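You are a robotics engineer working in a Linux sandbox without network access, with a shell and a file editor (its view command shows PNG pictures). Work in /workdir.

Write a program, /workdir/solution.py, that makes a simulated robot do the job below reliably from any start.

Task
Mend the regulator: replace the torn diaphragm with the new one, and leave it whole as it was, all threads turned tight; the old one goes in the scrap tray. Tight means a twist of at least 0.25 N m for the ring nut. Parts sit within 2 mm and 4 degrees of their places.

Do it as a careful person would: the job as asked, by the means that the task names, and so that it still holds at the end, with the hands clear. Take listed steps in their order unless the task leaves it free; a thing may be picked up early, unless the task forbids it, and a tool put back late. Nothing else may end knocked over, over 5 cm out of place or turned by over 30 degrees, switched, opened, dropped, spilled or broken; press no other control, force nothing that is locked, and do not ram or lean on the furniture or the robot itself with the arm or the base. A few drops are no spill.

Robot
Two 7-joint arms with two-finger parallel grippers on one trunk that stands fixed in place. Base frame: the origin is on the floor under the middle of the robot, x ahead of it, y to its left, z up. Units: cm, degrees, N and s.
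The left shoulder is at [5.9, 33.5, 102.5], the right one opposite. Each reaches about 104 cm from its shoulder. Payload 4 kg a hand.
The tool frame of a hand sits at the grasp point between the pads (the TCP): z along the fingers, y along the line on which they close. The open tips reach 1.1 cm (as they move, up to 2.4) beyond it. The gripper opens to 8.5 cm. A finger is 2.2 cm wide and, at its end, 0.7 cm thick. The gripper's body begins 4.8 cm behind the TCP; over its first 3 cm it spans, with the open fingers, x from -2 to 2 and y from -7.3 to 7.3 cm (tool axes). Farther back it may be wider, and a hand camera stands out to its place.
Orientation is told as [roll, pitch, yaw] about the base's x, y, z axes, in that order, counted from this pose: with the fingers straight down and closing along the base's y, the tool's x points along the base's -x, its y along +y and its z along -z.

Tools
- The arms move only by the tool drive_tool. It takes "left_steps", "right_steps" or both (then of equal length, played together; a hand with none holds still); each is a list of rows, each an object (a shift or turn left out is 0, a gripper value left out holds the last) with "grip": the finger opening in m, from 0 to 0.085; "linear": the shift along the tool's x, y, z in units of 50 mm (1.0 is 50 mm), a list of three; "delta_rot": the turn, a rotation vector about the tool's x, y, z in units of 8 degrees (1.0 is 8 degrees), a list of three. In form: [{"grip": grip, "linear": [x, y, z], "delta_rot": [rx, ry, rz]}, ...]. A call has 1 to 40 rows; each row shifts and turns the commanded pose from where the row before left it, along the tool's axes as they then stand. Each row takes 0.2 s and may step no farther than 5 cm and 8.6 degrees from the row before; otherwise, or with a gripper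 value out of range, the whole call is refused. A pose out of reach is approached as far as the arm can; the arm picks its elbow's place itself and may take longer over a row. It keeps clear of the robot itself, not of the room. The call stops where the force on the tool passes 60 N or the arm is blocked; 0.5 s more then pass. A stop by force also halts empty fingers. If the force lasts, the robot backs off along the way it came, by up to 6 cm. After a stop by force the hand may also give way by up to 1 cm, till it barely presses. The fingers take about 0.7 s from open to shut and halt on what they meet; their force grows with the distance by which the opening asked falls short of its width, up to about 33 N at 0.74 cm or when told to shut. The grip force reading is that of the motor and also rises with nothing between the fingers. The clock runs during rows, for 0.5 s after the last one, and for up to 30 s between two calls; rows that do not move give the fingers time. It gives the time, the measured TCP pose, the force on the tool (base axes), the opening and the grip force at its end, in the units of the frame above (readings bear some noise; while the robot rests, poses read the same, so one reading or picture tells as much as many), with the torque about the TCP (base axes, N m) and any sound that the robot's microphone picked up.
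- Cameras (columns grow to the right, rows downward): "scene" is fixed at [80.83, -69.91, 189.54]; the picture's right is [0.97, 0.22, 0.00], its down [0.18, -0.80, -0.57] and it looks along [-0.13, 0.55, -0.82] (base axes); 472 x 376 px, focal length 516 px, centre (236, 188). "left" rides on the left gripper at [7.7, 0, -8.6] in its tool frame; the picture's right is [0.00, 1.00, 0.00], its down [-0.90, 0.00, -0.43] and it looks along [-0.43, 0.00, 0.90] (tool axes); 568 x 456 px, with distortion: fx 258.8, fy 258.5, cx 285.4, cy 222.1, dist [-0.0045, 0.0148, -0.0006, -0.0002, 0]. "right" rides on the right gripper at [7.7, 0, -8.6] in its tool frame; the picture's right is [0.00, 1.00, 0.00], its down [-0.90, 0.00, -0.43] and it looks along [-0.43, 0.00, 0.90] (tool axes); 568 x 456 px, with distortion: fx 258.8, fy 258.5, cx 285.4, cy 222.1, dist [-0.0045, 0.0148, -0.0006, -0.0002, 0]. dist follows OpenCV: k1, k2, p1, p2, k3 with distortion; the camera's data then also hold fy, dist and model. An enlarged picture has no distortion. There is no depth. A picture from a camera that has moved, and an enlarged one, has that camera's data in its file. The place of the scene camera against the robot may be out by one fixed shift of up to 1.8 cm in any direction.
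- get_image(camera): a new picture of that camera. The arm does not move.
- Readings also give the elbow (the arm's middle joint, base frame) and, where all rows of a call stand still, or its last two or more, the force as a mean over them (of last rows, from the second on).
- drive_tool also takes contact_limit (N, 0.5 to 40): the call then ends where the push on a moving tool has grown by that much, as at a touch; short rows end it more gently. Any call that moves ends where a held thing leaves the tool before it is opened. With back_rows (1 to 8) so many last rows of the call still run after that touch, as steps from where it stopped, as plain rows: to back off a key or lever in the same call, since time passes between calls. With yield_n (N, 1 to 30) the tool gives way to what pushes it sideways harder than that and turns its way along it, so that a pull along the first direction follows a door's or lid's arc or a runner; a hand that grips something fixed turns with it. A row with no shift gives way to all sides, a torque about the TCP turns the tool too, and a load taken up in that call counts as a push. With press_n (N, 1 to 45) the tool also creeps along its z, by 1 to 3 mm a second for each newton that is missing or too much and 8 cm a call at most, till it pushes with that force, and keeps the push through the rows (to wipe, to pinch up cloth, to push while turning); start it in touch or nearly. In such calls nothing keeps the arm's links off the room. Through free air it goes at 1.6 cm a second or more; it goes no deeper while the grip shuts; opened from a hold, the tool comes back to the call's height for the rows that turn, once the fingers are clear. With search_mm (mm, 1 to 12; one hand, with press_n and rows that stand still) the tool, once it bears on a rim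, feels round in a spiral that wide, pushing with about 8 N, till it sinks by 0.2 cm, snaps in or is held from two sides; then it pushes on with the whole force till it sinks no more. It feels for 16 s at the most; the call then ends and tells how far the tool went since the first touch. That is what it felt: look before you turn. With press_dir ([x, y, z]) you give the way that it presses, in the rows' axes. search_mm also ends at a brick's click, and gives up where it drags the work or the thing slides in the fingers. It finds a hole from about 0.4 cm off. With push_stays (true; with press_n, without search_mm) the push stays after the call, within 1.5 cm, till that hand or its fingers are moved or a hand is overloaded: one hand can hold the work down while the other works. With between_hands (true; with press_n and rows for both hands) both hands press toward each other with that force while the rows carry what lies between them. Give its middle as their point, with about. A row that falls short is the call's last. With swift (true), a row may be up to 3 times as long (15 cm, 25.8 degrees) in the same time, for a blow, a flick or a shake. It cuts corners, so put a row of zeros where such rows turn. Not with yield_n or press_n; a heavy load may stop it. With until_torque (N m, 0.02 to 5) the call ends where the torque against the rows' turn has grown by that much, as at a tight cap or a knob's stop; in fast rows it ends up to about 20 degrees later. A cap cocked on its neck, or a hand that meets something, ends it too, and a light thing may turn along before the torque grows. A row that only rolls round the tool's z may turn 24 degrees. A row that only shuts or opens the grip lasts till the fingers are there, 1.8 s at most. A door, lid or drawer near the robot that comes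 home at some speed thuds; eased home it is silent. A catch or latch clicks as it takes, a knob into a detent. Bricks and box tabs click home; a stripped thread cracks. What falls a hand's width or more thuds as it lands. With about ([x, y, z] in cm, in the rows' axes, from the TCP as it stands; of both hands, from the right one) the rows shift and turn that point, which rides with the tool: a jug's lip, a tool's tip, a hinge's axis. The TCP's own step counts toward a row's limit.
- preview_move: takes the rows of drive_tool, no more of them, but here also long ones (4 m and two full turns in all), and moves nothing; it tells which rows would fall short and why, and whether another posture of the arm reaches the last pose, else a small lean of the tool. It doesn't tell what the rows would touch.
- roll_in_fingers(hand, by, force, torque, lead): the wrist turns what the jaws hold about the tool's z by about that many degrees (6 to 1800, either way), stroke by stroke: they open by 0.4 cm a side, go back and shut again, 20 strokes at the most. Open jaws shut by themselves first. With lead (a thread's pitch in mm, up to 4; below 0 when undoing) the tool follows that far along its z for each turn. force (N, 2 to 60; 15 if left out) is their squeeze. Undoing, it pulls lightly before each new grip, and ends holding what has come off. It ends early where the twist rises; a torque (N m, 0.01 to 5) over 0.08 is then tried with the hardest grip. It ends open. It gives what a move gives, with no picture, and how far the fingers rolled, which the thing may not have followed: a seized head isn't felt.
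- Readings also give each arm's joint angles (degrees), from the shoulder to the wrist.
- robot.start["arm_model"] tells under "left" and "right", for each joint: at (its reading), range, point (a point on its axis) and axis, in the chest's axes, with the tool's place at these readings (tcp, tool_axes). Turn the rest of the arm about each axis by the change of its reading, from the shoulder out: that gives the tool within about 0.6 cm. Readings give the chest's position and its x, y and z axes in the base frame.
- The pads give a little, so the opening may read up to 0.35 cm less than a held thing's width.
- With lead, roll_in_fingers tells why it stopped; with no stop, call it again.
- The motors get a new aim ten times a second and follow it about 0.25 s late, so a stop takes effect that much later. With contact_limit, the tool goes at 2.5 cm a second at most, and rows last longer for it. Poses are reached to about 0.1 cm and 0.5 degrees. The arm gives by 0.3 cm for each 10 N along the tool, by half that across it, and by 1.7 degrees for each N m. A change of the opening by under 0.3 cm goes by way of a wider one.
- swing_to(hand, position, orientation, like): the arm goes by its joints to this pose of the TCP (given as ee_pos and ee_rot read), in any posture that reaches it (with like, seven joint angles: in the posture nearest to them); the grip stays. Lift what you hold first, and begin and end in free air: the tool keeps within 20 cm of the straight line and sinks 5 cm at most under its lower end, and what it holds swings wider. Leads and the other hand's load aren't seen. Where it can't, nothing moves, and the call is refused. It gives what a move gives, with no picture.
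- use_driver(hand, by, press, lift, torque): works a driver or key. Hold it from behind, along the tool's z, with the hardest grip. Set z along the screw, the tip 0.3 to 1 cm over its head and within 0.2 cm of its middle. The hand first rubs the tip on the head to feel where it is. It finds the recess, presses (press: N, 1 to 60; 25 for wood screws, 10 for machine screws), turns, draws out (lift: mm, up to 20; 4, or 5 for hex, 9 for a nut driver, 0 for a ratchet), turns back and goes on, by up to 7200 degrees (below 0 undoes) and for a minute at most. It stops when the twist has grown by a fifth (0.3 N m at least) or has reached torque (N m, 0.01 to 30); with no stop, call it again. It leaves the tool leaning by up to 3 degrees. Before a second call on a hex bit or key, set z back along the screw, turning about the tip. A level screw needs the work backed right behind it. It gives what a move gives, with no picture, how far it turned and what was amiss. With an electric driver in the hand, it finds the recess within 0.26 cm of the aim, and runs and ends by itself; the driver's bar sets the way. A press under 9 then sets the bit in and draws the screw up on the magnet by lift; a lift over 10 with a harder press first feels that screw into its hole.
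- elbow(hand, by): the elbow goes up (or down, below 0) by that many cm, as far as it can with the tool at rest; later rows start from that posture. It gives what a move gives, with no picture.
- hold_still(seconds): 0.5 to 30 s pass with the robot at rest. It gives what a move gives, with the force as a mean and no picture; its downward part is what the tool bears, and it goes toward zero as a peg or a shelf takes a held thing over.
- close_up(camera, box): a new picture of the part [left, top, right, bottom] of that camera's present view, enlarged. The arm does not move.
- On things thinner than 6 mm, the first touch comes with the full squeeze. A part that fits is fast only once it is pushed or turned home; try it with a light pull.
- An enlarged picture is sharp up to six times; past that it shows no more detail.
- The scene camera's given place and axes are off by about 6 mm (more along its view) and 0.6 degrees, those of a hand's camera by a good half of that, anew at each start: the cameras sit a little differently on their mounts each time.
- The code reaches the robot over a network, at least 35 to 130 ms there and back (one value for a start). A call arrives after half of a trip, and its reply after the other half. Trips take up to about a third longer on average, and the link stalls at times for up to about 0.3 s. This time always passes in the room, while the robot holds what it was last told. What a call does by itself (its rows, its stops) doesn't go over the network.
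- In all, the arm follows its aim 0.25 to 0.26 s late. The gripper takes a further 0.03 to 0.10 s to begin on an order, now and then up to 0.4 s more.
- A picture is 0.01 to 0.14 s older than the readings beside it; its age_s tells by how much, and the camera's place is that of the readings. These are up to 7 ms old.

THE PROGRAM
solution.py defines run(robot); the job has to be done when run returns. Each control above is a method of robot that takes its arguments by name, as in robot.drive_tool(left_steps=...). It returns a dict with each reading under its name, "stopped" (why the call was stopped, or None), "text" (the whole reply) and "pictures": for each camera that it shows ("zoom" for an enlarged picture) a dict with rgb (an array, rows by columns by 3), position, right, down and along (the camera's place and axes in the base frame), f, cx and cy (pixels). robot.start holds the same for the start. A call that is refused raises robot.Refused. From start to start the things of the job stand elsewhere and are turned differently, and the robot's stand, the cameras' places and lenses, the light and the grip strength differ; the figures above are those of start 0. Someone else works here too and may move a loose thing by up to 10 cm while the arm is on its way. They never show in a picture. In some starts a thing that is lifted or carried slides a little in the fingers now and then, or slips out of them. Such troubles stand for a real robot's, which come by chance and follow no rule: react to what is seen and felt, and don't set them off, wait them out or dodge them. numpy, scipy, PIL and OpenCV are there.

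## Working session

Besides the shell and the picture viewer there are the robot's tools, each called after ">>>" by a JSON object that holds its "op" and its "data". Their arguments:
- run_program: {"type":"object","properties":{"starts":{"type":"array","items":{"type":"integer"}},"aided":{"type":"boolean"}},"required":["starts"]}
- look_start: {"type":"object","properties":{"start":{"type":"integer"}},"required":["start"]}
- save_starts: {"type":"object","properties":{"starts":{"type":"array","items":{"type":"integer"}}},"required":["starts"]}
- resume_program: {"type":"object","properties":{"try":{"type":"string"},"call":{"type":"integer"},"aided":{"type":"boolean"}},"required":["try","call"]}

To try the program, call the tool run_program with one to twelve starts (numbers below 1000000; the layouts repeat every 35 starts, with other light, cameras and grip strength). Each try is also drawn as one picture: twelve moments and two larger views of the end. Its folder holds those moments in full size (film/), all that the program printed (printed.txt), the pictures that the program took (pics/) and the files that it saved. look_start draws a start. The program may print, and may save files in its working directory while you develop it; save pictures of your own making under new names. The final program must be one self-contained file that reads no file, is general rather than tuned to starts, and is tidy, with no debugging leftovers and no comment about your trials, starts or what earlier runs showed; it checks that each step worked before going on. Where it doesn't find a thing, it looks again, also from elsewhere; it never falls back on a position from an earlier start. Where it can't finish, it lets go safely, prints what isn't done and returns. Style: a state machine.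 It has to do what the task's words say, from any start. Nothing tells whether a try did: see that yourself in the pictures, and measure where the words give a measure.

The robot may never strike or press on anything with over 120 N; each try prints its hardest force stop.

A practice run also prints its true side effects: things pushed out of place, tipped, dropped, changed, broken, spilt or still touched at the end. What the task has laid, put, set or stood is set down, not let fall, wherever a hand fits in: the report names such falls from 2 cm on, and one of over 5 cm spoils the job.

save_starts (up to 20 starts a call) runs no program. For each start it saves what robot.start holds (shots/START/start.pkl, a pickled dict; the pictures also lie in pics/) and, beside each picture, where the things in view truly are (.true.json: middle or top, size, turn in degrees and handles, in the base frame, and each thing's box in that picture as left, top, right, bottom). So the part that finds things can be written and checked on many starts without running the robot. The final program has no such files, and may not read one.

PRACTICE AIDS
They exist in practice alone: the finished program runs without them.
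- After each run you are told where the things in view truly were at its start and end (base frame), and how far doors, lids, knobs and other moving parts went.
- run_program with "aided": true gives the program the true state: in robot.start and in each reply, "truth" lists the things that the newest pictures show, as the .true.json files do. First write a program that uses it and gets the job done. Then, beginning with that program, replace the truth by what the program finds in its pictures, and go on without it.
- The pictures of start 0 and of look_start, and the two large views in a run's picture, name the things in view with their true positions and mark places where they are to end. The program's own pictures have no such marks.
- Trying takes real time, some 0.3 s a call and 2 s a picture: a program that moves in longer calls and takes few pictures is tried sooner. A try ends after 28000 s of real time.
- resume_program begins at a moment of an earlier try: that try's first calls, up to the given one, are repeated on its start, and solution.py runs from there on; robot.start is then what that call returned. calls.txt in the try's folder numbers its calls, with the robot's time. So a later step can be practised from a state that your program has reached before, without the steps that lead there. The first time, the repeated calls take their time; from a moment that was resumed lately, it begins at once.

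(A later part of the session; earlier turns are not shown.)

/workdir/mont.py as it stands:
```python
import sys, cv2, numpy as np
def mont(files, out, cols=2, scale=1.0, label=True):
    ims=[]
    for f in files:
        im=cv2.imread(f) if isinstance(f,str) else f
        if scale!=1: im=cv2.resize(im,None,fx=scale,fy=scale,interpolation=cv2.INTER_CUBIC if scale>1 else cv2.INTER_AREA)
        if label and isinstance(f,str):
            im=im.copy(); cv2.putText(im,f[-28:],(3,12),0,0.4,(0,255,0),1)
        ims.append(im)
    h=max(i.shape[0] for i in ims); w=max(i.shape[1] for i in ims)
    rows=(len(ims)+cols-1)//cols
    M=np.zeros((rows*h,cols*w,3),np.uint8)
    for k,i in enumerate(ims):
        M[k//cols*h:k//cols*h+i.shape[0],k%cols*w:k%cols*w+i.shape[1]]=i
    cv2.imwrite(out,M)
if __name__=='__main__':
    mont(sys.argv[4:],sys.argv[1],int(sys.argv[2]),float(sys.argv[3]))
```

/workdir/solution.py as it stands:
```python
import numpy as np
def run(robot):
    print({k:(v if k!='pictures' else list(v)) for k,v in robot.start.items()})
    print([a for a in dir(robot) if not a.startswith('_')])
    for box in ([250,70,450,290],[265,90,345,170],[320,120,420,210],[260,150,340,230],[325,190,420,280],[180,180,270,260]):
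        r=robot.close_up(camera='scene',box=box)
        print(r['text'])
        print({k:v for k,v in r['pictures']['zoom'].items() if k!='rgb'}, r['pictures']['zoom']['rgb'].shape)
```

View /workdir/tmp/a.png

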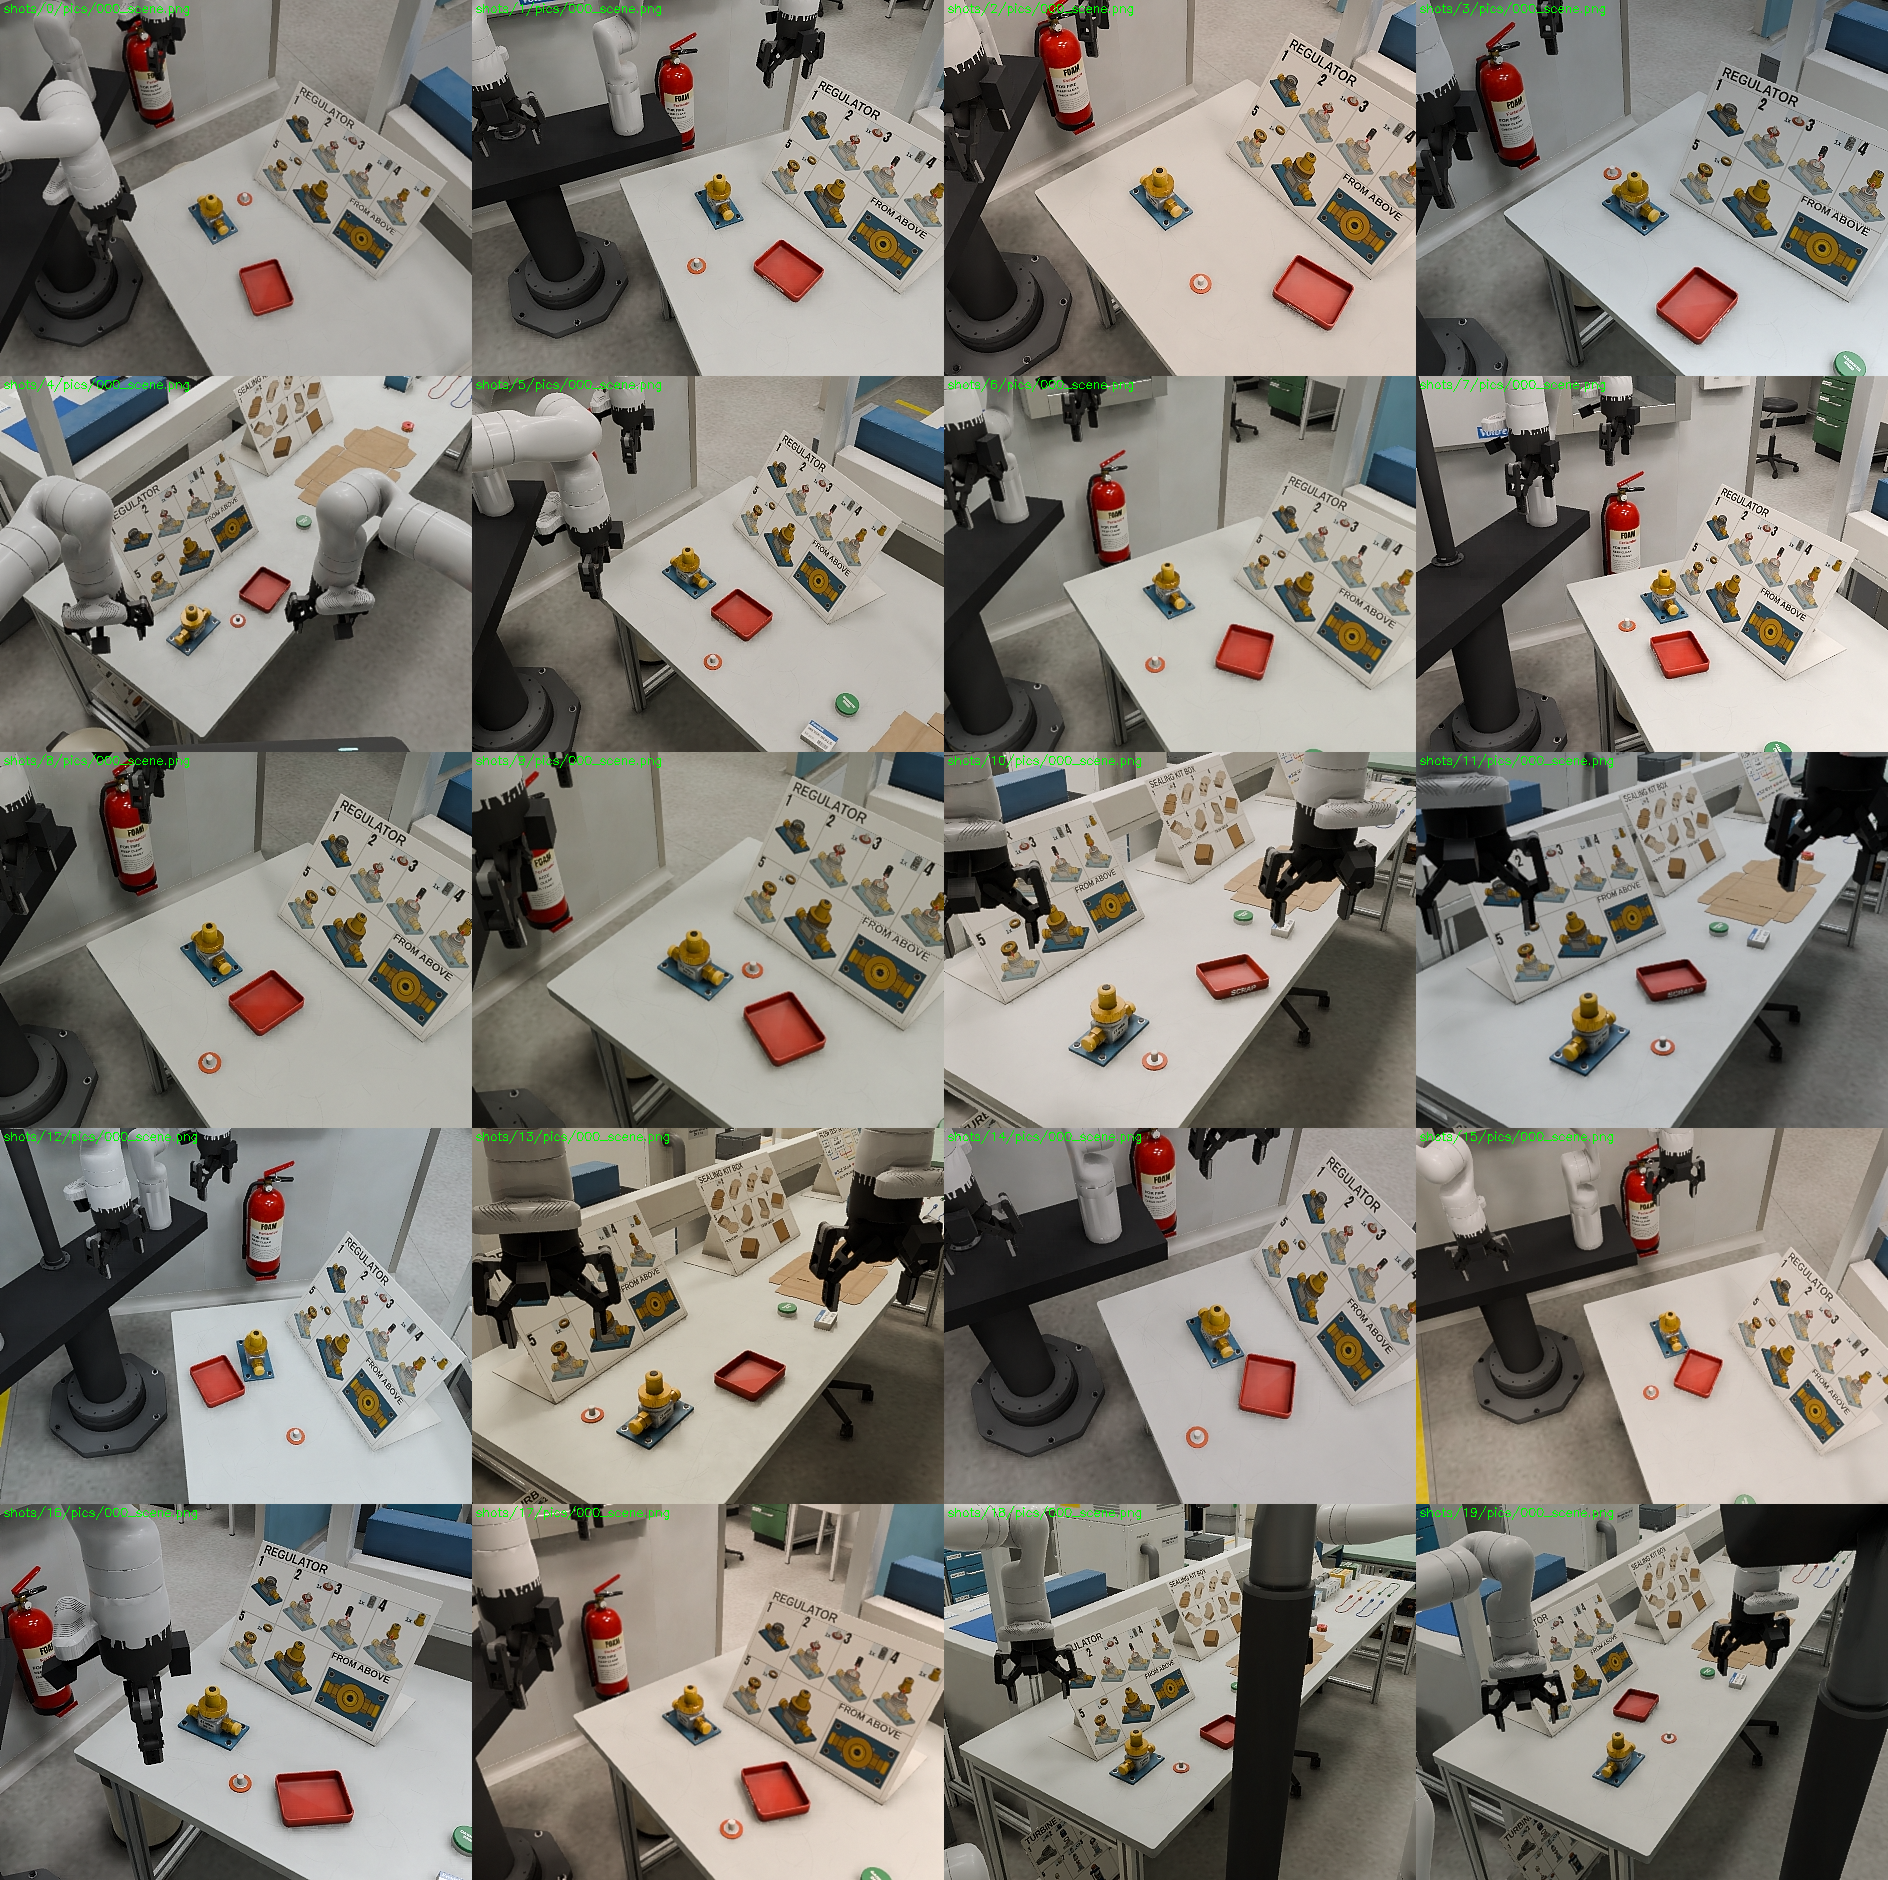

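```bash
cd /workdir; mkdir -p dev; cat > dev/lib0.py <<'EOF'
import numpy as np, cv2, pickle
from scipy.spatial.transform import Rotation as Rot
R0=np.diag([-1.,1,-1])
def rpy2R(r): return Rot.from_euler('xyz',r,degrees=True).as_matrix()@R0
def Ryaw(y,tilt=0): return Rot.from_euler('z',y,degrees=True).as_matrix()@Rot.from_euler('y',-tilt,degrees=True).as_matrix()@R0
LOG=[]
class A:
    def __init__(s,robot,side):
        s.robot=robot; s.side=side; s.last=robot.start
    def upd(s,r,tag=''):
        s.last=r
        k=s.side
        print(tag,'t',r['t'],'p',r[k+'_ee_pos'],'r',r[k+'_ee_rot'],'F',r[k+'_ft_force'],'T',r[k+'_wrist_torque'],'gap',r[k+'_finger_gap'],r[k+'_gripper_force'],'stop',r['stopped'], 'j',r[k+'_joint angles'], list(r.get('pictures',{})))
        extra=[l for l in r['text'].split('\n') if not l.startswith(('left_','right_','t:','chest'))]
        if extra: print('     ',extra)
        return r
    @property
    def p(s): return np.array(s.last[s.side+'_ee_pos'])
    @property
    def R(s): return rpy2R(s.last[s.side+'_ee_rot'])
    def rows(s,p,R=None,step=3.,dstep=8.,grip=None):
        p0,Ra=s.p,s.R
        if R is None: R=Ra
        rv=Rot.from_matrix(Ra.T@R).as_rotvec()
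        n=int(max(1,np.ceil(np.linalg.norm(np.array(p)-p0)/step),np.ceil(np.degrees(np.linalg.norm(rv))/dstep)))
        out=[]
        for i in range(n):
            Ri=Ra@Rot.from_rotvec(rv*i/n).as_matrix()
            row={'linear':(Ri.T@(np.array(p)-p0)/n/5).tolist(),'delta_rot':(np.degrees(rv)/n/8).tolist()}
            if grip is not None: row['grip']=grip/100
            out.append(row)
        return out
    def go(s,p,R=None,step=3.,grip=None,**kw):
        rows=s.rows(p,R,step,grip=grip)
        for i in range(0,len(rows),40):
            r=s.upd(s.robot.drive_tool(**{s.side+'_steps':rows[i:i+40]},**kw),'go %s'%np.round(p,2))
        return r
    def drive(s,rows,**kw):
        return s.upd(s.robot.drive_tool(**{s.side+'_steps':rows},**kw),'drive')
    def grip(s,g): return s.upd(s.robot.drive_tool(**{s.side+'_steps':[{'grip':g/100}]}),'grip %s'%g)
    def pic(s):
        r=s.robot.get_image(camera=s.side); 
        return r['pictures'][s.side]
    def zoom(s,P,half,cam=None,pic=None):
        cam=cam or s.side
        if pic is None:
            if cam=='scene': pic=s.robot.start['pictures'].get('scene') or s.robot.get_image(camera='scene')['pictures']['scene']
            else:
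                R=s.R; pic=dict(position=s.p+R@[7.7,0,-8.6],right=R@[0,1,0],down=R@[-.903,0,-.43],along=R@[-.43,0,.903],f=258.8,cx=285.4,cy=222.1)
        d=np.array(P)-pic['position']; z=d@pic['along']
        u=pic['cx']+pic['f']*(d@pic['right'])/z; v=pic['cy']+pic['f']*(d@pic['down'])/z; h=half*pic['f']/z
        r=s.robot.close_up(camera=cam,box=[int(u-h*1.25),int(v-h),int(u+h*1.25),int(v+h)])
        return r['pictures']['zoom']
def truth(r):
    for t in r.get('truth',[]):
        if 'centre' in t: print('   TRUE',t['name'],t['centre'],t['size'],t['yaw'],t['tilt'],t['foot_top_z'])
EOF
cat > dev/e1.py <<'EOF'
def run(robot):
    a=A(robot,'left')
    C=np.array([57.3,-2.1,0])
    a.go(C+[0,0,92],Ryaw(0))
    a.pic(); a.zoom(C+[0,0,81],6)
    a.go(C+[0,0,92],Ryaw(0))
    a.go(C+[0,0,92],Ryaw(90))
    a.pic(); a.zoom(C+[0,0,81],6)
    a.go(C+[0,0,92],Ryaw(45))
    a.go(C+[-12,-12,86],Ryaw(45,30))
    a.pic(); a.zoom(C+[0,0,80],6);a.zoom(C+[0,0,80],3)
    a.go(C+[0,0,92],Ryaw(45))
    a.go(C+[0,0,81.2],Ryaw(45),step=1.5)
    a.pic()
    a.grip(0)
    a.pic(); a.zoom(C+[0,0,81],8,'scene')
    r=a.upd(robot.roll_in_fingers(hand='left',by=-360,force=30,lead=-1.5),'roll')
    print(r['text']); truth(r)
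    a.pic(); a.zoom(C+[0,0,81],8,'scene')
    truth(robot.get_image(camera='scene'))
EOF
cat dev/lib0.py dev/e1.py > solution.py
```

```text
(no output)
```

>>> {"op": "run_program", "data": {"starts": [0], "aided": true}}

```text
start 0: the program ran to its end; ended at 47 s after 22 calls; force stops 0; side effects: none; picture: runs/003_start0/film.png
truly, at the start (base frame, cm): diaphragm middle [64.0, 6.0, 75.1], turned -63.0 degrees; bonnet middle [57.3, -2.1, 82.3], turned -45.0 degrees; ring nut middle [57.3, -2.1, 80.2], turned -45.0 degrees; scrap tray top [74.4, -18.2, 74.4], turned -59.0 degrees; scrap tray middle [74.4, -18.2, 75.2], turned -59.0 degrees
truly, at the end (base frame, cm): diaphragm middle [64.0, 6.0, 75.1], turned -63.0 degrees; bonnet middle [57.3, -2.1, 82.3], turned -45.0 degrees; ring nut middle [57.3, -2.1, 80.4], turned -45.0 degrees; scrap tray top [74.4, -18.2, 74.4], turned -59.0 degrees; scrap tray middle [74.4, -18.2, 75.2], turned -59.0 degrees; regulator leaflet middle [87.8, 9.3, 87.3], turned -34.0 degrees
 -2.09, 91.95] r [-0.2, 0.2, 44.8] F [0.2, -0.3, -0.4] T [0.07, -0.05, -0.01] gap 8.52 0.0 stop None j [25.2, 50.5, -22.4, 54.6, 17.3, 77.5, 91.6] []
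      ["left joints allow a turn about the tool's z of: [90.0, -300.0]"]
go [57.3 -2.1 81.2] t 16.8 p [57.26, -1.98, 81.27] r [0.1, 0.0, 44.9] F [-0.9, 0.0, 0.4] T [0.01, 0.01, -0.02] gap 8.52 0.1 stop None j [25.0, 56.6, -20.9, 62.7, 19.4, 64.0, 89.4] []
      ["left joints allow a turn about the tool's z of: [100.0, -300.0]"]
grip 0 t 18.6 p [57.33, -2.06, 81.3] r [0.0, -0.2, 44.9] F [3.0, -2.1, 1.4] T [-0.22, -0.21, 0.02] gap 5.69 32.2 stop None j [25.2, 56.6, -20.8, 62.5, 19.5, 64.0, 89.3] []
      ["left joints allow a turn about the tool's z of: [100.0, -300.0]"]
roll t 46.5 p [57.26, -2.11, 81.43] r [1.0, 0.1, -134.8] F [-0.6, -0.4, 1.1] T [-0.03, -0.02, 0.0] gap 7.15 0.0 stop None j [42.2, 54.2, 17.4, 65.2, -16.1, 61.8, -69.6] []
      ['fingers rolled: -360.0', 'strokes: 3']
t: 46.5
left_ee_pos: [57.26, -2.11, 81.43]
left_ee_rot: [1.0, 0.1, -134.8]
left_ft_force: [-0.6, -0.4, 1.1]
left_mean force: [0.31, -0.41, -0.03]
left_wrist_torque: [-0.03, -0.02, 0.0]
left_finger_gap: 7.15
left_gripper_force: 0.0
left_joint angles: [42.2, 54.2, 17.4, 65.2, -16.1, 61.8, -69.6]
left_elbow: [31.78, 10.36, 126.87]
right_ee_pos: [46.71, -27.79, 106.43]
right_ee_rot: [0.0, 0.0, 0.0]
right_ft_force: [-0.6, 1.1, 0.0]
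right_mean force: [0.06, -0.04, 0.05]
right_wrist_torque: [-0.01, 0.0, 0.05]
right_finger_gap: 8.52
right_gripper_force: 0.2
right_joint angles: [-38.8, 30.9, -75.7, 85.4, 29.9, 86.6, 143.4]
right_elbow: [21.92, -46.9, 139.01]
chest position: [-0.01, -0.02, 102.47]
chest axes: [[1.0, 0.0, 0.0], [0.0, 1.0, 0.0], [0.0, 0.0, 1.0]]
fingers rolled: -360.0
strokes: 3
   TRUE diaphragm [64.0, 6.0, 75.1] [4.2, 4.2, 2.3] -63.0 0 [74.0, 76.3]
   TRUE bonnet [57.3, -2.1, 82.3] [4.2, 4.2, 4.7] -45.0 0 [79.9, 84.6]
   TRUE ring nut [57.3, -2.1, 80.4] [5.7, 5.7, 1.6] -45.0 0 [79.6, 81.2]
   TRUE scrap tray [74.4, -18.2, 75.2] [12.0, 10.0, 2.5] -59.0 0 [74.0, 76.5]
   TRUE regulator leaflet [87.8, 9.3, 87.3] [42.0, 19.3, 26.5] -34.0 0 [74.0, 100.5]
   TRUE diaphragm [64.0, 6.0, 75.1] [4.2, 4.2, 2.3] -63.0 0 [74.0, 76.3]
   TRUE bonnet [57.3, -2.1, 82.3] [4.2, 4.2, 4.7] -45.0 0 [79.9, 84.6]
   TRUE ring nut [57.3, -2.1, 80.4] [5.7, 5.7, 1.6] -45.0 0 [79.6, 81.2]
   TRUE scrap tray [74.4, -18.2, 75.2] [12.0, 10.0, 2.5] -59.0 0 [74.0, 76.5]
   TRUE regulator leaflet [87.8, 9.3, 87.3] [42.0, 19.3, 26.5] -34.0 0 [74.0, 100.5]
```

```bash
cd /workdir; head -c 2500 runs/003_start0/printed.txt; ls runs/003_start0/pics/*.png; cat runs/003_start0/calls.txt | tr '\n' ';'; python3 mont.py tmp/a.png 3 1 $(ls runs/003_start0/pics/*.png | grep -v 000_ | head -12)
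```

```text
go [57.3 -2.1 92. ] t 3.4 p [57.32, -2.04, 92.04] r [0.0, 0.0, 0.0] F [0.3, -0.3, -0.4] T [-0.03, 0.0, -0.02] gap 8.52 0.0 stop None j [22.2, 52.1, -31.1, 54.0, 24.5, 79.3, 132.6] []
      ["left joints allow a turn about the tool's z of: [50.0, -340.0]"]
go [57.3 -2.1 92. ] t 5.2 p [57.38, -2.13, 91.9] r [0.0, 0.0, 0.0] F [-0.7, -0.2, -0.5] T [-0.02, 0.02, -0.01] gap 8.52 0.1 stop None j [22.3, 52.3, -31.0, 53.8, 24.6, 79.3, 132.6] []
      ["left joints allow a turn about the tool's z of: [50.0, -340.0]"]
go [57.3 -2.1 92. ] t 8.3 p [57.2, -2.2, 92.12] r [0.0, -0.1, 90.1] F [-1.1, 0.3, -0.2] T [-0.01, 0.0, 0.02] gap 8.52 0.0 stop None j [29.5, 49.3, -12.2, 54.4, 9.6, 77.1, 50.2] []
      ["left joints allow a turn about the tool's z of: [140.0, -250.0]"]
go [57.3 -2.1 92. ] t 10.4 p [57.27, -2.02, 91.91] r [-0.1, 0.1, 44.6] F [-0.3, -0.1, 0.4] T [0.02, -0.02, -0.03] gap 8.52 0.0 stop None j [25.2, 50.5, -22.3, 54.7, 17.3, 77.4, 91.7] []
      ["left joints allow a turn about the tool's z of: [90.0, -300.0]"]
go [ 45.3 -14.1  86. ] t 12.4 p [46.59, -13.04, 86.57] r [-0.1, -27.3, 45.4] F [0.5, -0.6, 0.0] T [0.0, 0.0, 0.02] gap 8.52 0.0 stop None j [57.7, 56.4, -8.8, 56.3, 33.7, 79.3, 61.6] []
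      ['left hand out of reach, approached as far as the arm can: row 7 (row 7: the arm would meet the other arm; short by 1.7 cm and 3.0 degrees)', "left joints allow a turn about the tool's z of: [20.0, -210.0]"]
go [57.3 -2.1 92. ] t 14.5 p [57.27, -2.09, 91.95] r [-0.2, 0.2, 44.8] F [0.2, -0.3, -0.4] T [0.07, -0.05, -0.01] gap 8.52 0.0 stop None j [25.2, 50.5, -22.4, 54.6, 17.3, 77.5, 91.6] []
      ["left joints allow a turn about the tool's z of: [90.0, -300.0]"]
go [57.3 -2.1 81.2] t 16.8 p [57.26, -1.98, 81.27] r [0.1, 0.0, 44.9] F [-0.9, 0.0, 0.4] T [0.01, 0.01, -0.02] gap 8.52 0.1 stop None j [25.0, 56.6, -20.9, 62.7, 19.4, 64.0, 89.4] []
      ["left joints allow a turn about the tool's z of: [100.0, -300.0]"]
grip 0 t 18.6 p [57.33, -2.06, 81.3] r [0.0, -0.2, 44.9] F [3.0, -2.1, 1.4] T [-0.22, -0.21, 0.02] gap 5.69 32.2 stop None j [25.2, 56.6, -20.8, 62.5, 19.5, 64.0, 89.3] []
      ["left joints allow a turn about the tool's z of: [100.0, -300.0]"]
roll t 46.5 p [57.26, -2.11, 81.43] r [1.0, 0.1, -134.8] F [-0.6, -0.4, 1.1] T [-0.03, -0.02, 0.0] gap 7.15 0.0 stop None j [42.2, 54.2, 17.4, 65.2, -16.1, 61.8, -69.6] []
      ['fingers rolled: -360.0', 'strokes: 3']
t: 46.5
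left_ee_pos: [57.26, -2.11, 81.43]
left_ee_rot: [1.0, 0.1, -134.8]
left_ft_force: [-runs/003_start0/pics/000_left.png
runs/003_start0/pics/000_right.png
runs/003_start0/pics/000_scene.png
runs/003_start0/pics/002_left.png
runs/003_start0/pics/003_zoom.png
runs/003_start0/pics/007_left.png
runs/003_start0/pics/008_zoom.png
runs/003_start0/pics/012_left.png
runs/003_start0/pics/013_zoom.png
runs/003_start0/pics/014_zoom.png
runs/003_start0/pics/018_left.png
runs/003_start0/pics/020_left.png
runs/003_start0/pics/021_zoom.png
runs/003_start0/pics/024_left.png
runs/003_start0/pics/025_zoom.png
runs/003_start0/pics/026_scene.png
1 3.4 s drive_tool;2 3.5 s get_image;3 3.6 s close_up;4 5.2 s drive_tool;5 8.3 s drive_tool;6 8.4 s get_image;7 8.5 s close_up;8 10.4 s drive_tool;9 12.4 s drive_tool;10 12.5 s get_image;11 12.6 s close_up;12 12.7 s close_up;13 14.5 s drive_tool;14 16.8 s drive_tool;15 16.9 s get_image;16 18.6 s drive_tool;17 18.7 s get_image;18 18.8 s close_up;19 46.5 s roll_in_fingers;20 46.6 s get_image;21 46.8 s close_up;22 46.9 s get_image;
```

View /workdir/tmp/a.png

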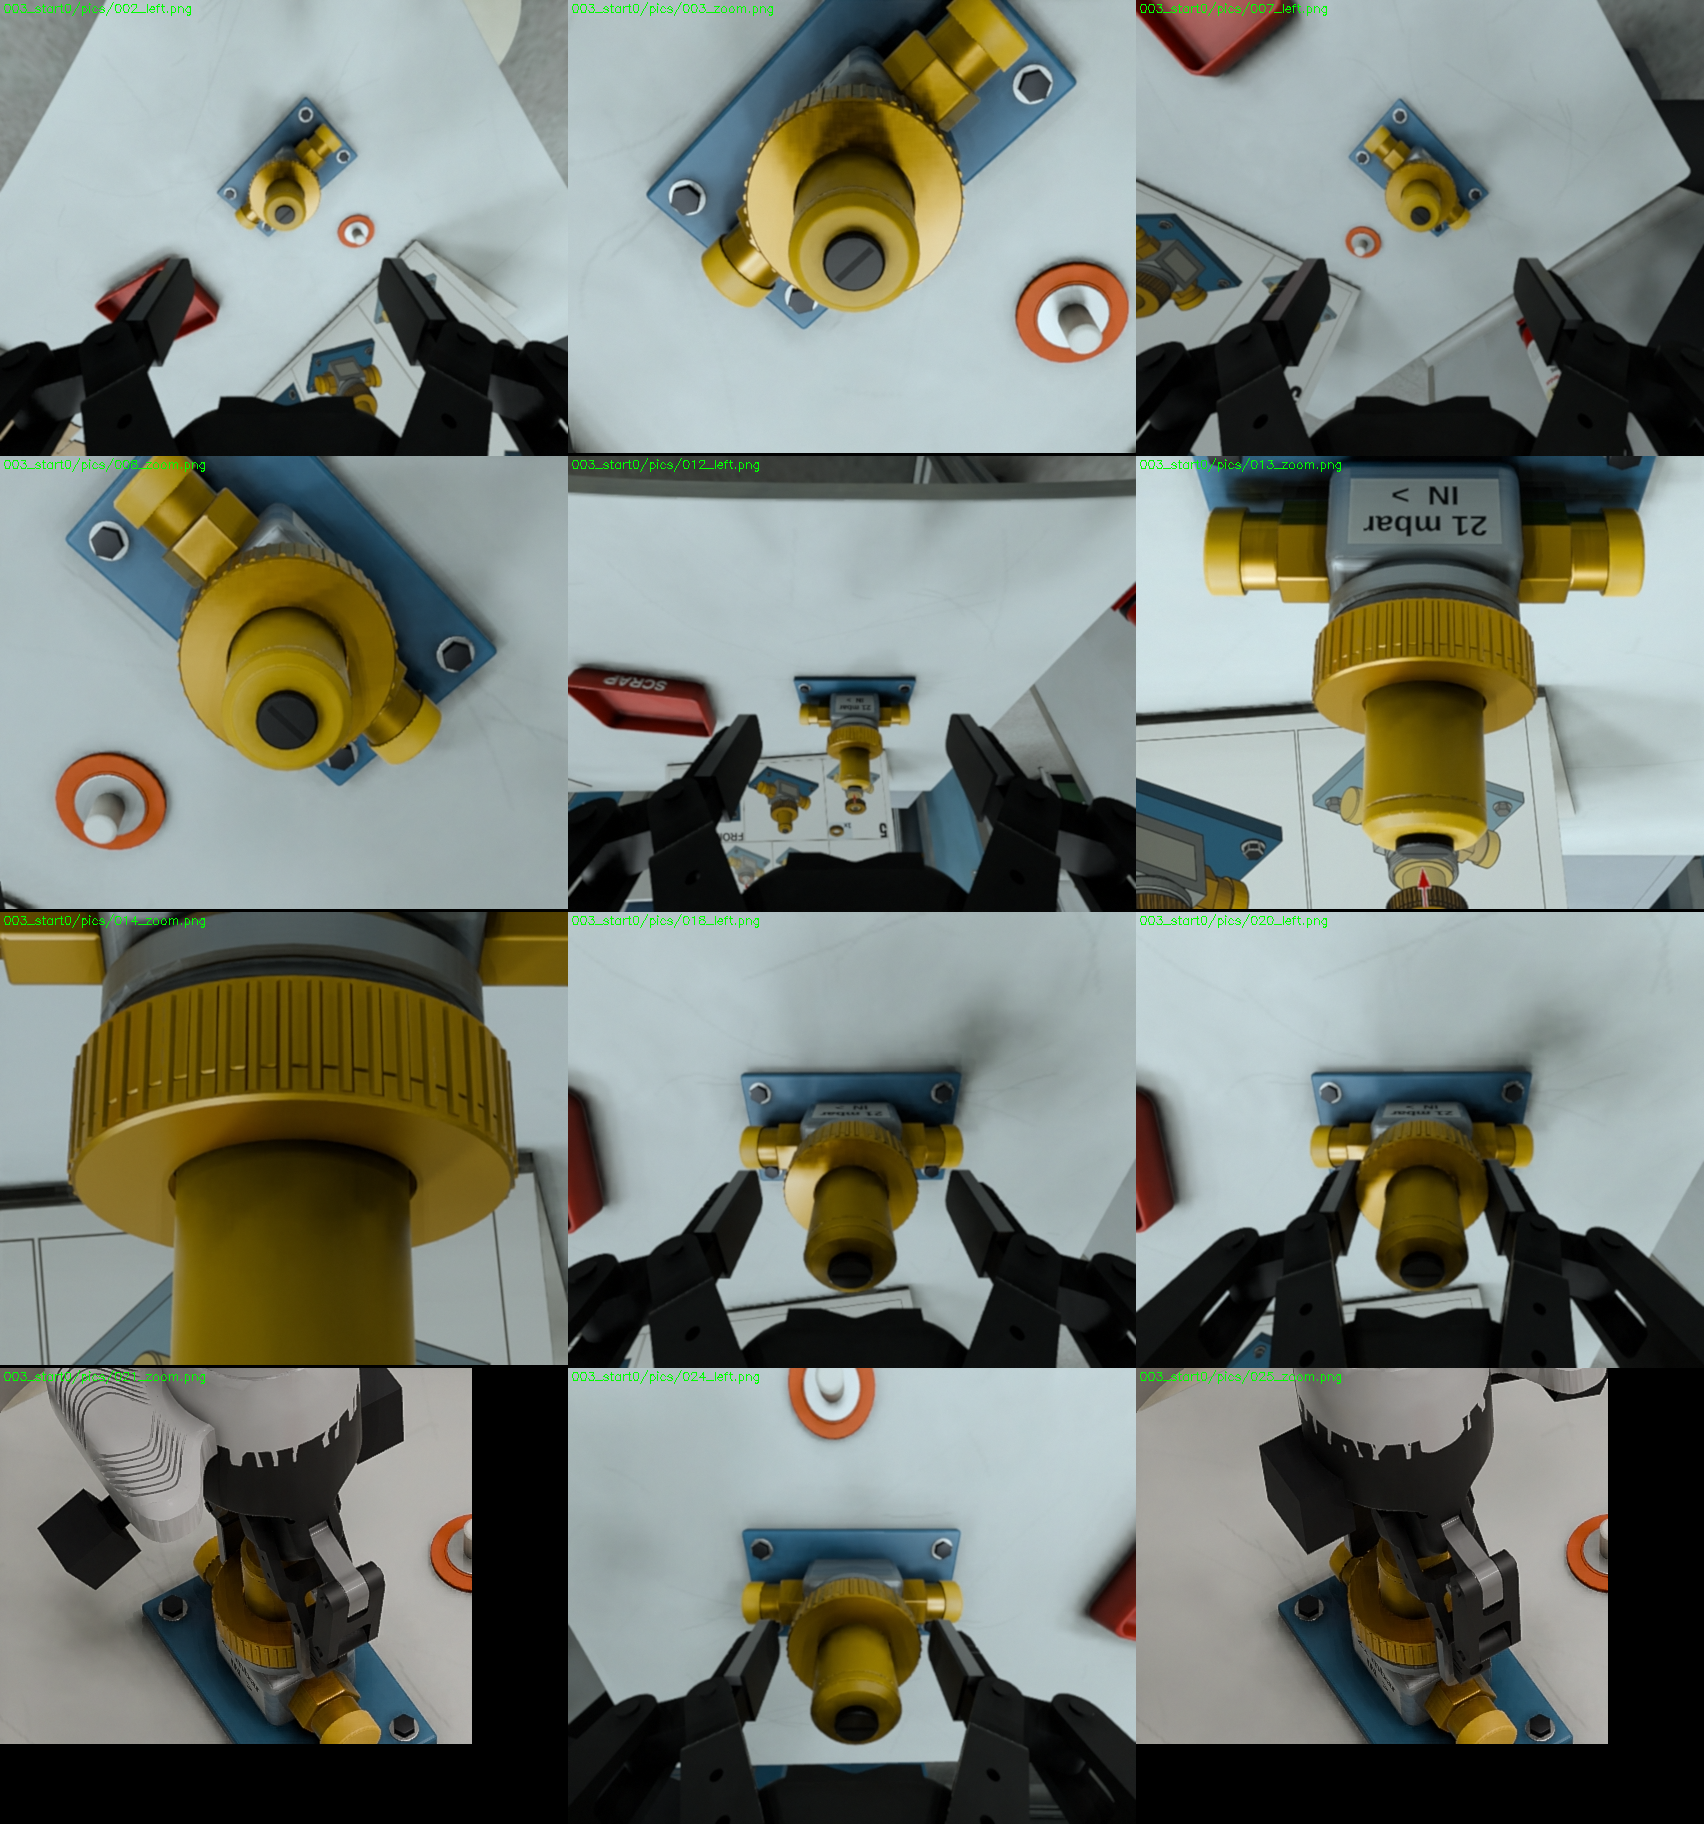

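```bash
cd /workdir; cat > dev/e1.py <<'EOF'
def run(robot):
    a=A(robot,'left')
    C=np.array([57.3,-2.1,0])
    for i in range(4):
        r=a.upd(robot.roll_in_fingers(hand='left',by=-360,force=30,lead=-2),'roll')
        truth(robot.get_image(camera='left'))
        if r['left_finger_gap']<6: break
    a.pic()
    a.go(a.p+[0,0,1],step=0.5,contact_limit=8)
    a.pic(); truth(robot.get_image(camera='left'))
EOF
cat dev/lib0.py dev/e1.py > solution.py
```

```text
(no output)
```

>>> {"op": "resume_program", "data": {"try": "003_start0", "call": 19, "aided": true}}

```text
start 0: the program ran to its end; ended at 219 s after 12 calls; force stops 0; side effects: none; picture: runs/004_start0/film.png
truly, at the start (base frame, cm): diaphragm middle [64.0, 6.0, 75.1], turned -63.0 degrees; bonnet middle [57.3, -2.1, 82.3], turned -45.0 degrees; ring nut middle [57.3, -2.1, 80.2], turned -45.0 degrees; scrap tray top [74.4, -18.2, 74.4], turned -59.0 degrees; scrap tray middle [74.4, -18.2, 75.2], turned -59.0 degrees
truly, at the end (base frame, cm): diaphragm middle [64.0, 6.0, 75.1], turned -63.0 degrees; bonnet middle [57.3, -2.1, 82.3], turned -45.0 degrees; ring nut middle [57.3, -2.1, 80.8], turned -126.0 degrees; scrap tray top [74.4, -18.2, 74.4], turned -59.0 degrees; scrap tray middle [74.4, -18.2, 75.2], turned -59.0 degrees; regulator leaflet middle [87.8, 9.3, 87.3], turned -34.0 degrees
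.4, -0.3, -0.4] T [-0.02, -0.01, -0.01] gap 7.13 0.0 stop None j [40.6, 55.3, 13.6, 61.5, -11.3, 65.5, -72.6] []
      ['fingers rolled: -360.0', 'strokes: 4']
   TRUE diaphragm [64.0, 6.0, 75.1] [4.2, 4.2, 2.3] -63.0 0 [74.0, 76.3]
   TRUE bonnet [57.3, -2.1, 82.3] [4.2, 4.2, 4.7] -45.0 0 [79.9, 84.6]
   TRUE ring nut [57.3, -2.1, 80.8] [5.7, 5.7, 1.6] -46.0 0 [80.0, 81.6]
   TRUE scrap tray [74.4, -18.2, 75.2] [12.0, 10.0, 2.5] -59.0 0 [74.0, 76.5]
   TRUE regulator leaflet [87.8, 9.3, 87.3] [42.0, 19.3, 26.5] -34.0 0 [74.0, 100.5]
roll t 171.9 p [57.27, -2.12, 82.05] r [-0.6, -0.6, 164.2] F [0.0, -0.1, 0.2] T [0.01, 0.0, 0.0] gap 7.13 0.2 stop None j [33.8, 54.7, -1.4, 61.5, 1.7, 64.6, -19.7] []
      ['fingers rolled: -360.0', 'strokes: 5']
   TRUE diaphragm [64.0, 6.0, 75.1] [4.2, 4.2, 2.3] -63.0 0 [74.0, 76.3]
   TRUE bonnet [57.3, -2.1, 82.3] [4.2, 4.2, 4.7] -45.0 0 [79.9, 84.6]
   TRUE ring nut [57.3, -2.1, 80.8] [5.7, 5.7, 1.6] -124.0 0 [80.0, 81.6]
   TRUE scrap tray [74.4, -18.2, 75.2] [12.0, 10.0, 2.5] -59.0 0 [74.0, 76.5]
   TRUE regulator leaflet [87.8, 9.3, 87.3] [42.0, 19.3, 26.5] -34.0 0 [74.0, 100.5]
roll t 217.7 p [57.36, -2.1, 82.28] r [-0.2, -0.5, 175.6] F [0.0, -0.7, 0.3] T [-0.04, -0.01, -0.01] gap 7.13 0.0 stop it turns too hard, or the strokes slip, at about 0.84 N m j [34.5, 54.4, 0.8, 61.5, -0.8, 64.6, -29.3] []
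      ['fingers rolled: -173.0', 'strokes: 6', 'stopped: it turns too hard, or the strokes slip, at about 0.84 N m']
   TRUE diaphragm [64.0, 6.0, 75.1] [4.2, 4.2, 2.3] -63.0 0 [74.0, 76.3]
   TRUE bonnet [57.3, -2.1, 82.3] [4.2, 4.2, 4.7] -45.0 0 [79.9, 84.6]
   TRUE ring nut [57.3, -2.1, 80.8] [5.7, 5.7, 1.6] -126.0 0 [80.0, 81.6]
   TRUE scrap tray [74.4, -18.2, 75.2] [12.0, 10.0, 2.5] -59.0 0 [74.0, 76.5]
   TRUE regulator leaflet [87.8, 9.3, 87.3] [42.0, 19.3, 26.5] -34.0 0 [74.0, 100.5]
go [57.36 -2.1  83.28] t 218.9 p [57.35, -2.1, 83.37] r [-0.1, -0.4, 175.6] F [0.0, 0.7, 0.2] T [0.03, 0.02, 0.03] gap 7.13 0.0 stop None j [34.5, 53.6, 0.8, 61.1, -0.8, 65.7, -29.4] []
      ["left joints allow a turn about the tool's z of: [230.0, -170.0]"]
   TRUE diaphragm [64.0, 6.0, 75.1] [4.2, 4.2, 2.3] -63.0 0 [74.0, 76.3]
   TRUE bonnet [57.3, -2.1, 82.3] [4.2, 4.2, 4.7] -45.0 0 [79.9, 84.6]
   TRUE ring nut [57.3, -2.1, 80.8] [5.7, 5.7, 1.6] -126.0 0 [80.0, 81.6]
   TRUE scrap tray [74.4, -18.2, 75.2] [12.0, 10.0, 2.5] -59.0 0 [74.0, 76.5]
   TRUE regulator leaflet [87.8, 9.3, 87.3] [42.0, 19.3, 26.5] -34.0 0 [74.0, 100.5]
```

```bash
cd /workdir; grep -v -e diaphragm -e tray -e leaflet runs/004_start0/printed.txt | head -14; ls runs/004_start0/pics/*.png; cat runs/004_start0/calls.txt | tr '\n' ';'; python3 mont.py tmp/a.png 3 1 $(ls runs/004_start0/pics/*left.png | tail -6)
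```

```text
roll t 85.3 p [57.3, -2.1, 81.51] r [-0.2, 0.4, -135.0] F [0.1, 0.3, 0.6] T [-0.02, 0.01, -0.01] gap 7.13 0.1 stop None j [41.2, 54.9, 15.0, 63.1, -13.1, 63.7, -71.6] []
      ['fingers rolled: -360.0', 'strokes: 4']
   TRUE bonnet [57.3, -2.1, 82.3] [4.2, 4.2, 4.7] -45.0 0 [79.9, 84.6]
   TRUE ring nut [57.3, -2.1, 80.6] [5.7, 5.7, 1.6] -46.0 0 [79.8, 81.4]
roll t 123.6 p [57.29, -2.12, 81.74] r [-1.2, 0.6, -135.3] F [0.4, -0.3, -0.4] T [-0.02, -0.01, -0.01] gap 7.13 0.0 stop None j [40.6, 55.3, 13.6, 61.5, -11.3, 65.5, -72.6] []
      ['fingers rolled: -360.0', 'strokes: 4']
   TRUE bonnet [57.3, -2.1, 82.3] [4.2, 4.2, 4.7] -45.0 0 [79.9, 84.6]
   TRUE ring nut [57.3, -2.1, 80.8] [5.7, 5.7, 1.6] -46.0 0 [80.0, 81.6]
roll t 171.9 p [57.27, -2.12, 82.05] r [-0.6, -0.6, 164.2] F [0.0, -0.1, 0.2] T [0.01, 0.0, 0.0] gap 7.13 0.2 stop None j [33.8, 54.7, -1.4, 61.5, 1.7, 64.6, -19.7] []
      ['fingers rolled: -360.0', 'strokes: 5']
   TRUE bonnet [57.3, -2.1, 82.3] [4.2, 4.2, 4.7] -45.0 0 [79.9, 84.6]
   TRUE ring nut [57.3, -2.1, 80.8] [5.7, 5.7, 1.6] -124.0 0 [80.0, 81.6]
roll t 217.7 p [57.36, -2.1, 82.28] r [-0.2, -0.5, 175.6] F [0.0, -0.7, 0.3] T [-0.04, -0.01, -0.01] gap 7.13 0.0 stop it turns too hard, or the strokes slip, at about 0.84 N m j [34.5, 54.4, 0.8, 61.5, -0.8, 64.6, -29.3] []
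      ['fingers rolled: -173.0', 'strokes: 6', 'stopped: it turns too hard, or the strokes slip, at about 0.84 N m']
runs/004_start0/pics/027_left.png
runs/004_start0/pics/030_left.png
runs/004_start0/pics/033_left.png
runs/004_start0/pics/036_left.png
runs/004_start0/pics/037_left.png
runs/004_start0/pics/039_left.png
runs/004_start0/pics/040_left.png
1 3.4 s drive_tool;2 3.5 s get_image;3 3.6 s close_up;4 5.2 s drive_tool;5 8.2 s drive_tool;6 8.3 s get_image;7 8.4 s close_up;8 10.2 s drive_tool;9 12.2 s drive_tool;10 12.3 s get_image;11 12.4 s close_up;12 12.5 s close_up;13 14.5 s drive_tool;14 16.7 s drive_tool;15 16.8 s get_image;16 18.5 s drive_tool;17 18.6 s get_image;18 18.7 s close_up;19 46.4 s roll_in_fingers;20 85.3 s roll_in_fingers;21 85.4 s get_image;22 123.6 s roll_in_fingers;23 123.7 s get_image;24 171.9 s roll_in_fingers;25 172.0 s get_image;26 217.7 s roll_in_fingers;27 217.8 s get_image;28 217.9 s get_image;29 218.9 s drive_tool;30 219.0 s get_image;31 219.2 s get_image;
```

View /workdir/tmp/a.png

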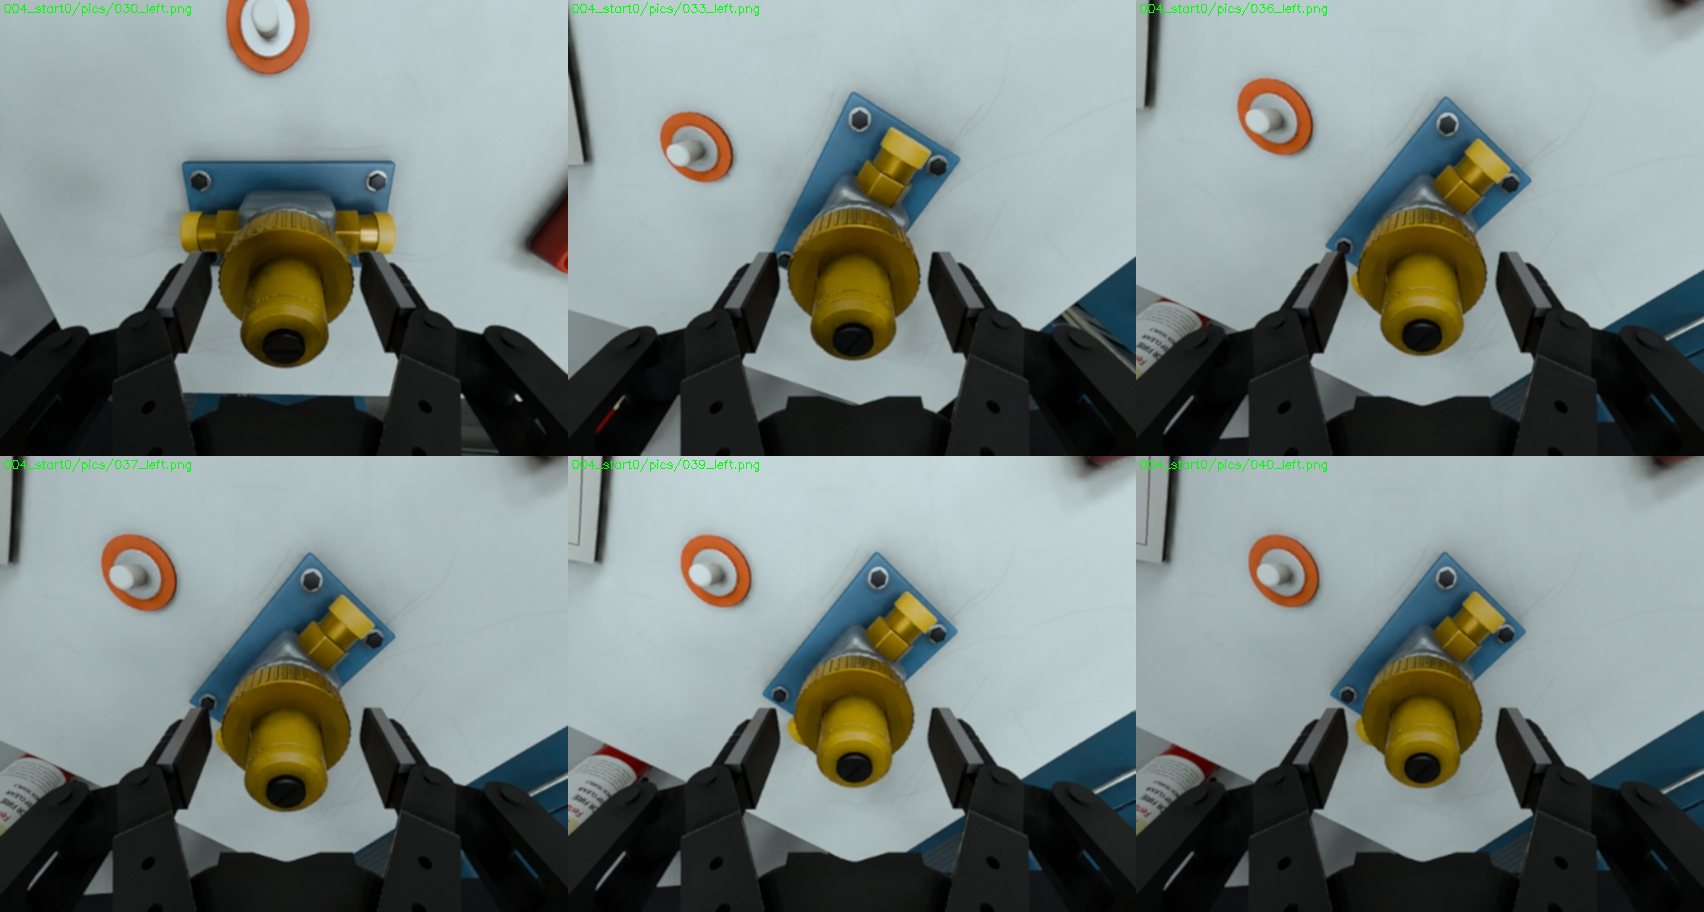

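```bash
cd /workdir; sed -i "s/extra=\[l for l in r\['text'\].split('\\\\n') if not l.startswith(('left_','right_','t:','chest'))\]/extra=[l for l in r['text'].split('\\\\n') if not l.startswith(('left_','right_','t:','chest','left joints','right joints'))]/" dev/lib0.py; sed -i "s/, 'j',r\[k+'_joint angles'\], list(r.get('pictures',{})))/,'mF',r.get(k+'_mean force'))/" dev/lib0.py; sed -i "s/if 'centre' in t: print/if 'centre' in t and t['name'] not in ('scrap tray','regulator leaflet') and (names is None or t['name'] in names): print/; s/def truth(r):/def truth(r,names=None):/" dev/lib0.py; cat > dev/e1.py <<'EOF'
def run(robot):
    a=A(robot,'left')
    C=np.array([57.3,-2.1,0])
    a.grip(0)
    for i in range(8):
        a.drive([{'linear':[0,0,-0.02]},{},{},{}])
        truth(robot.get_image(camera='left'),['ring nut'])
        if a.last['left_ft_force'][2]<-10: break
    for i in range(6):
        a.drive([{'delta_rot':[0,0,-1]}]*2+[{},{}])
        truth(robot.get_image(camera='left'),['ring nut'])
        if abs(a.last['left_wrist_torque'][2])>0.4: break
EOF
cat dev/lib0.py dev/e1.py > solution.py
```

```text
(no output)
```

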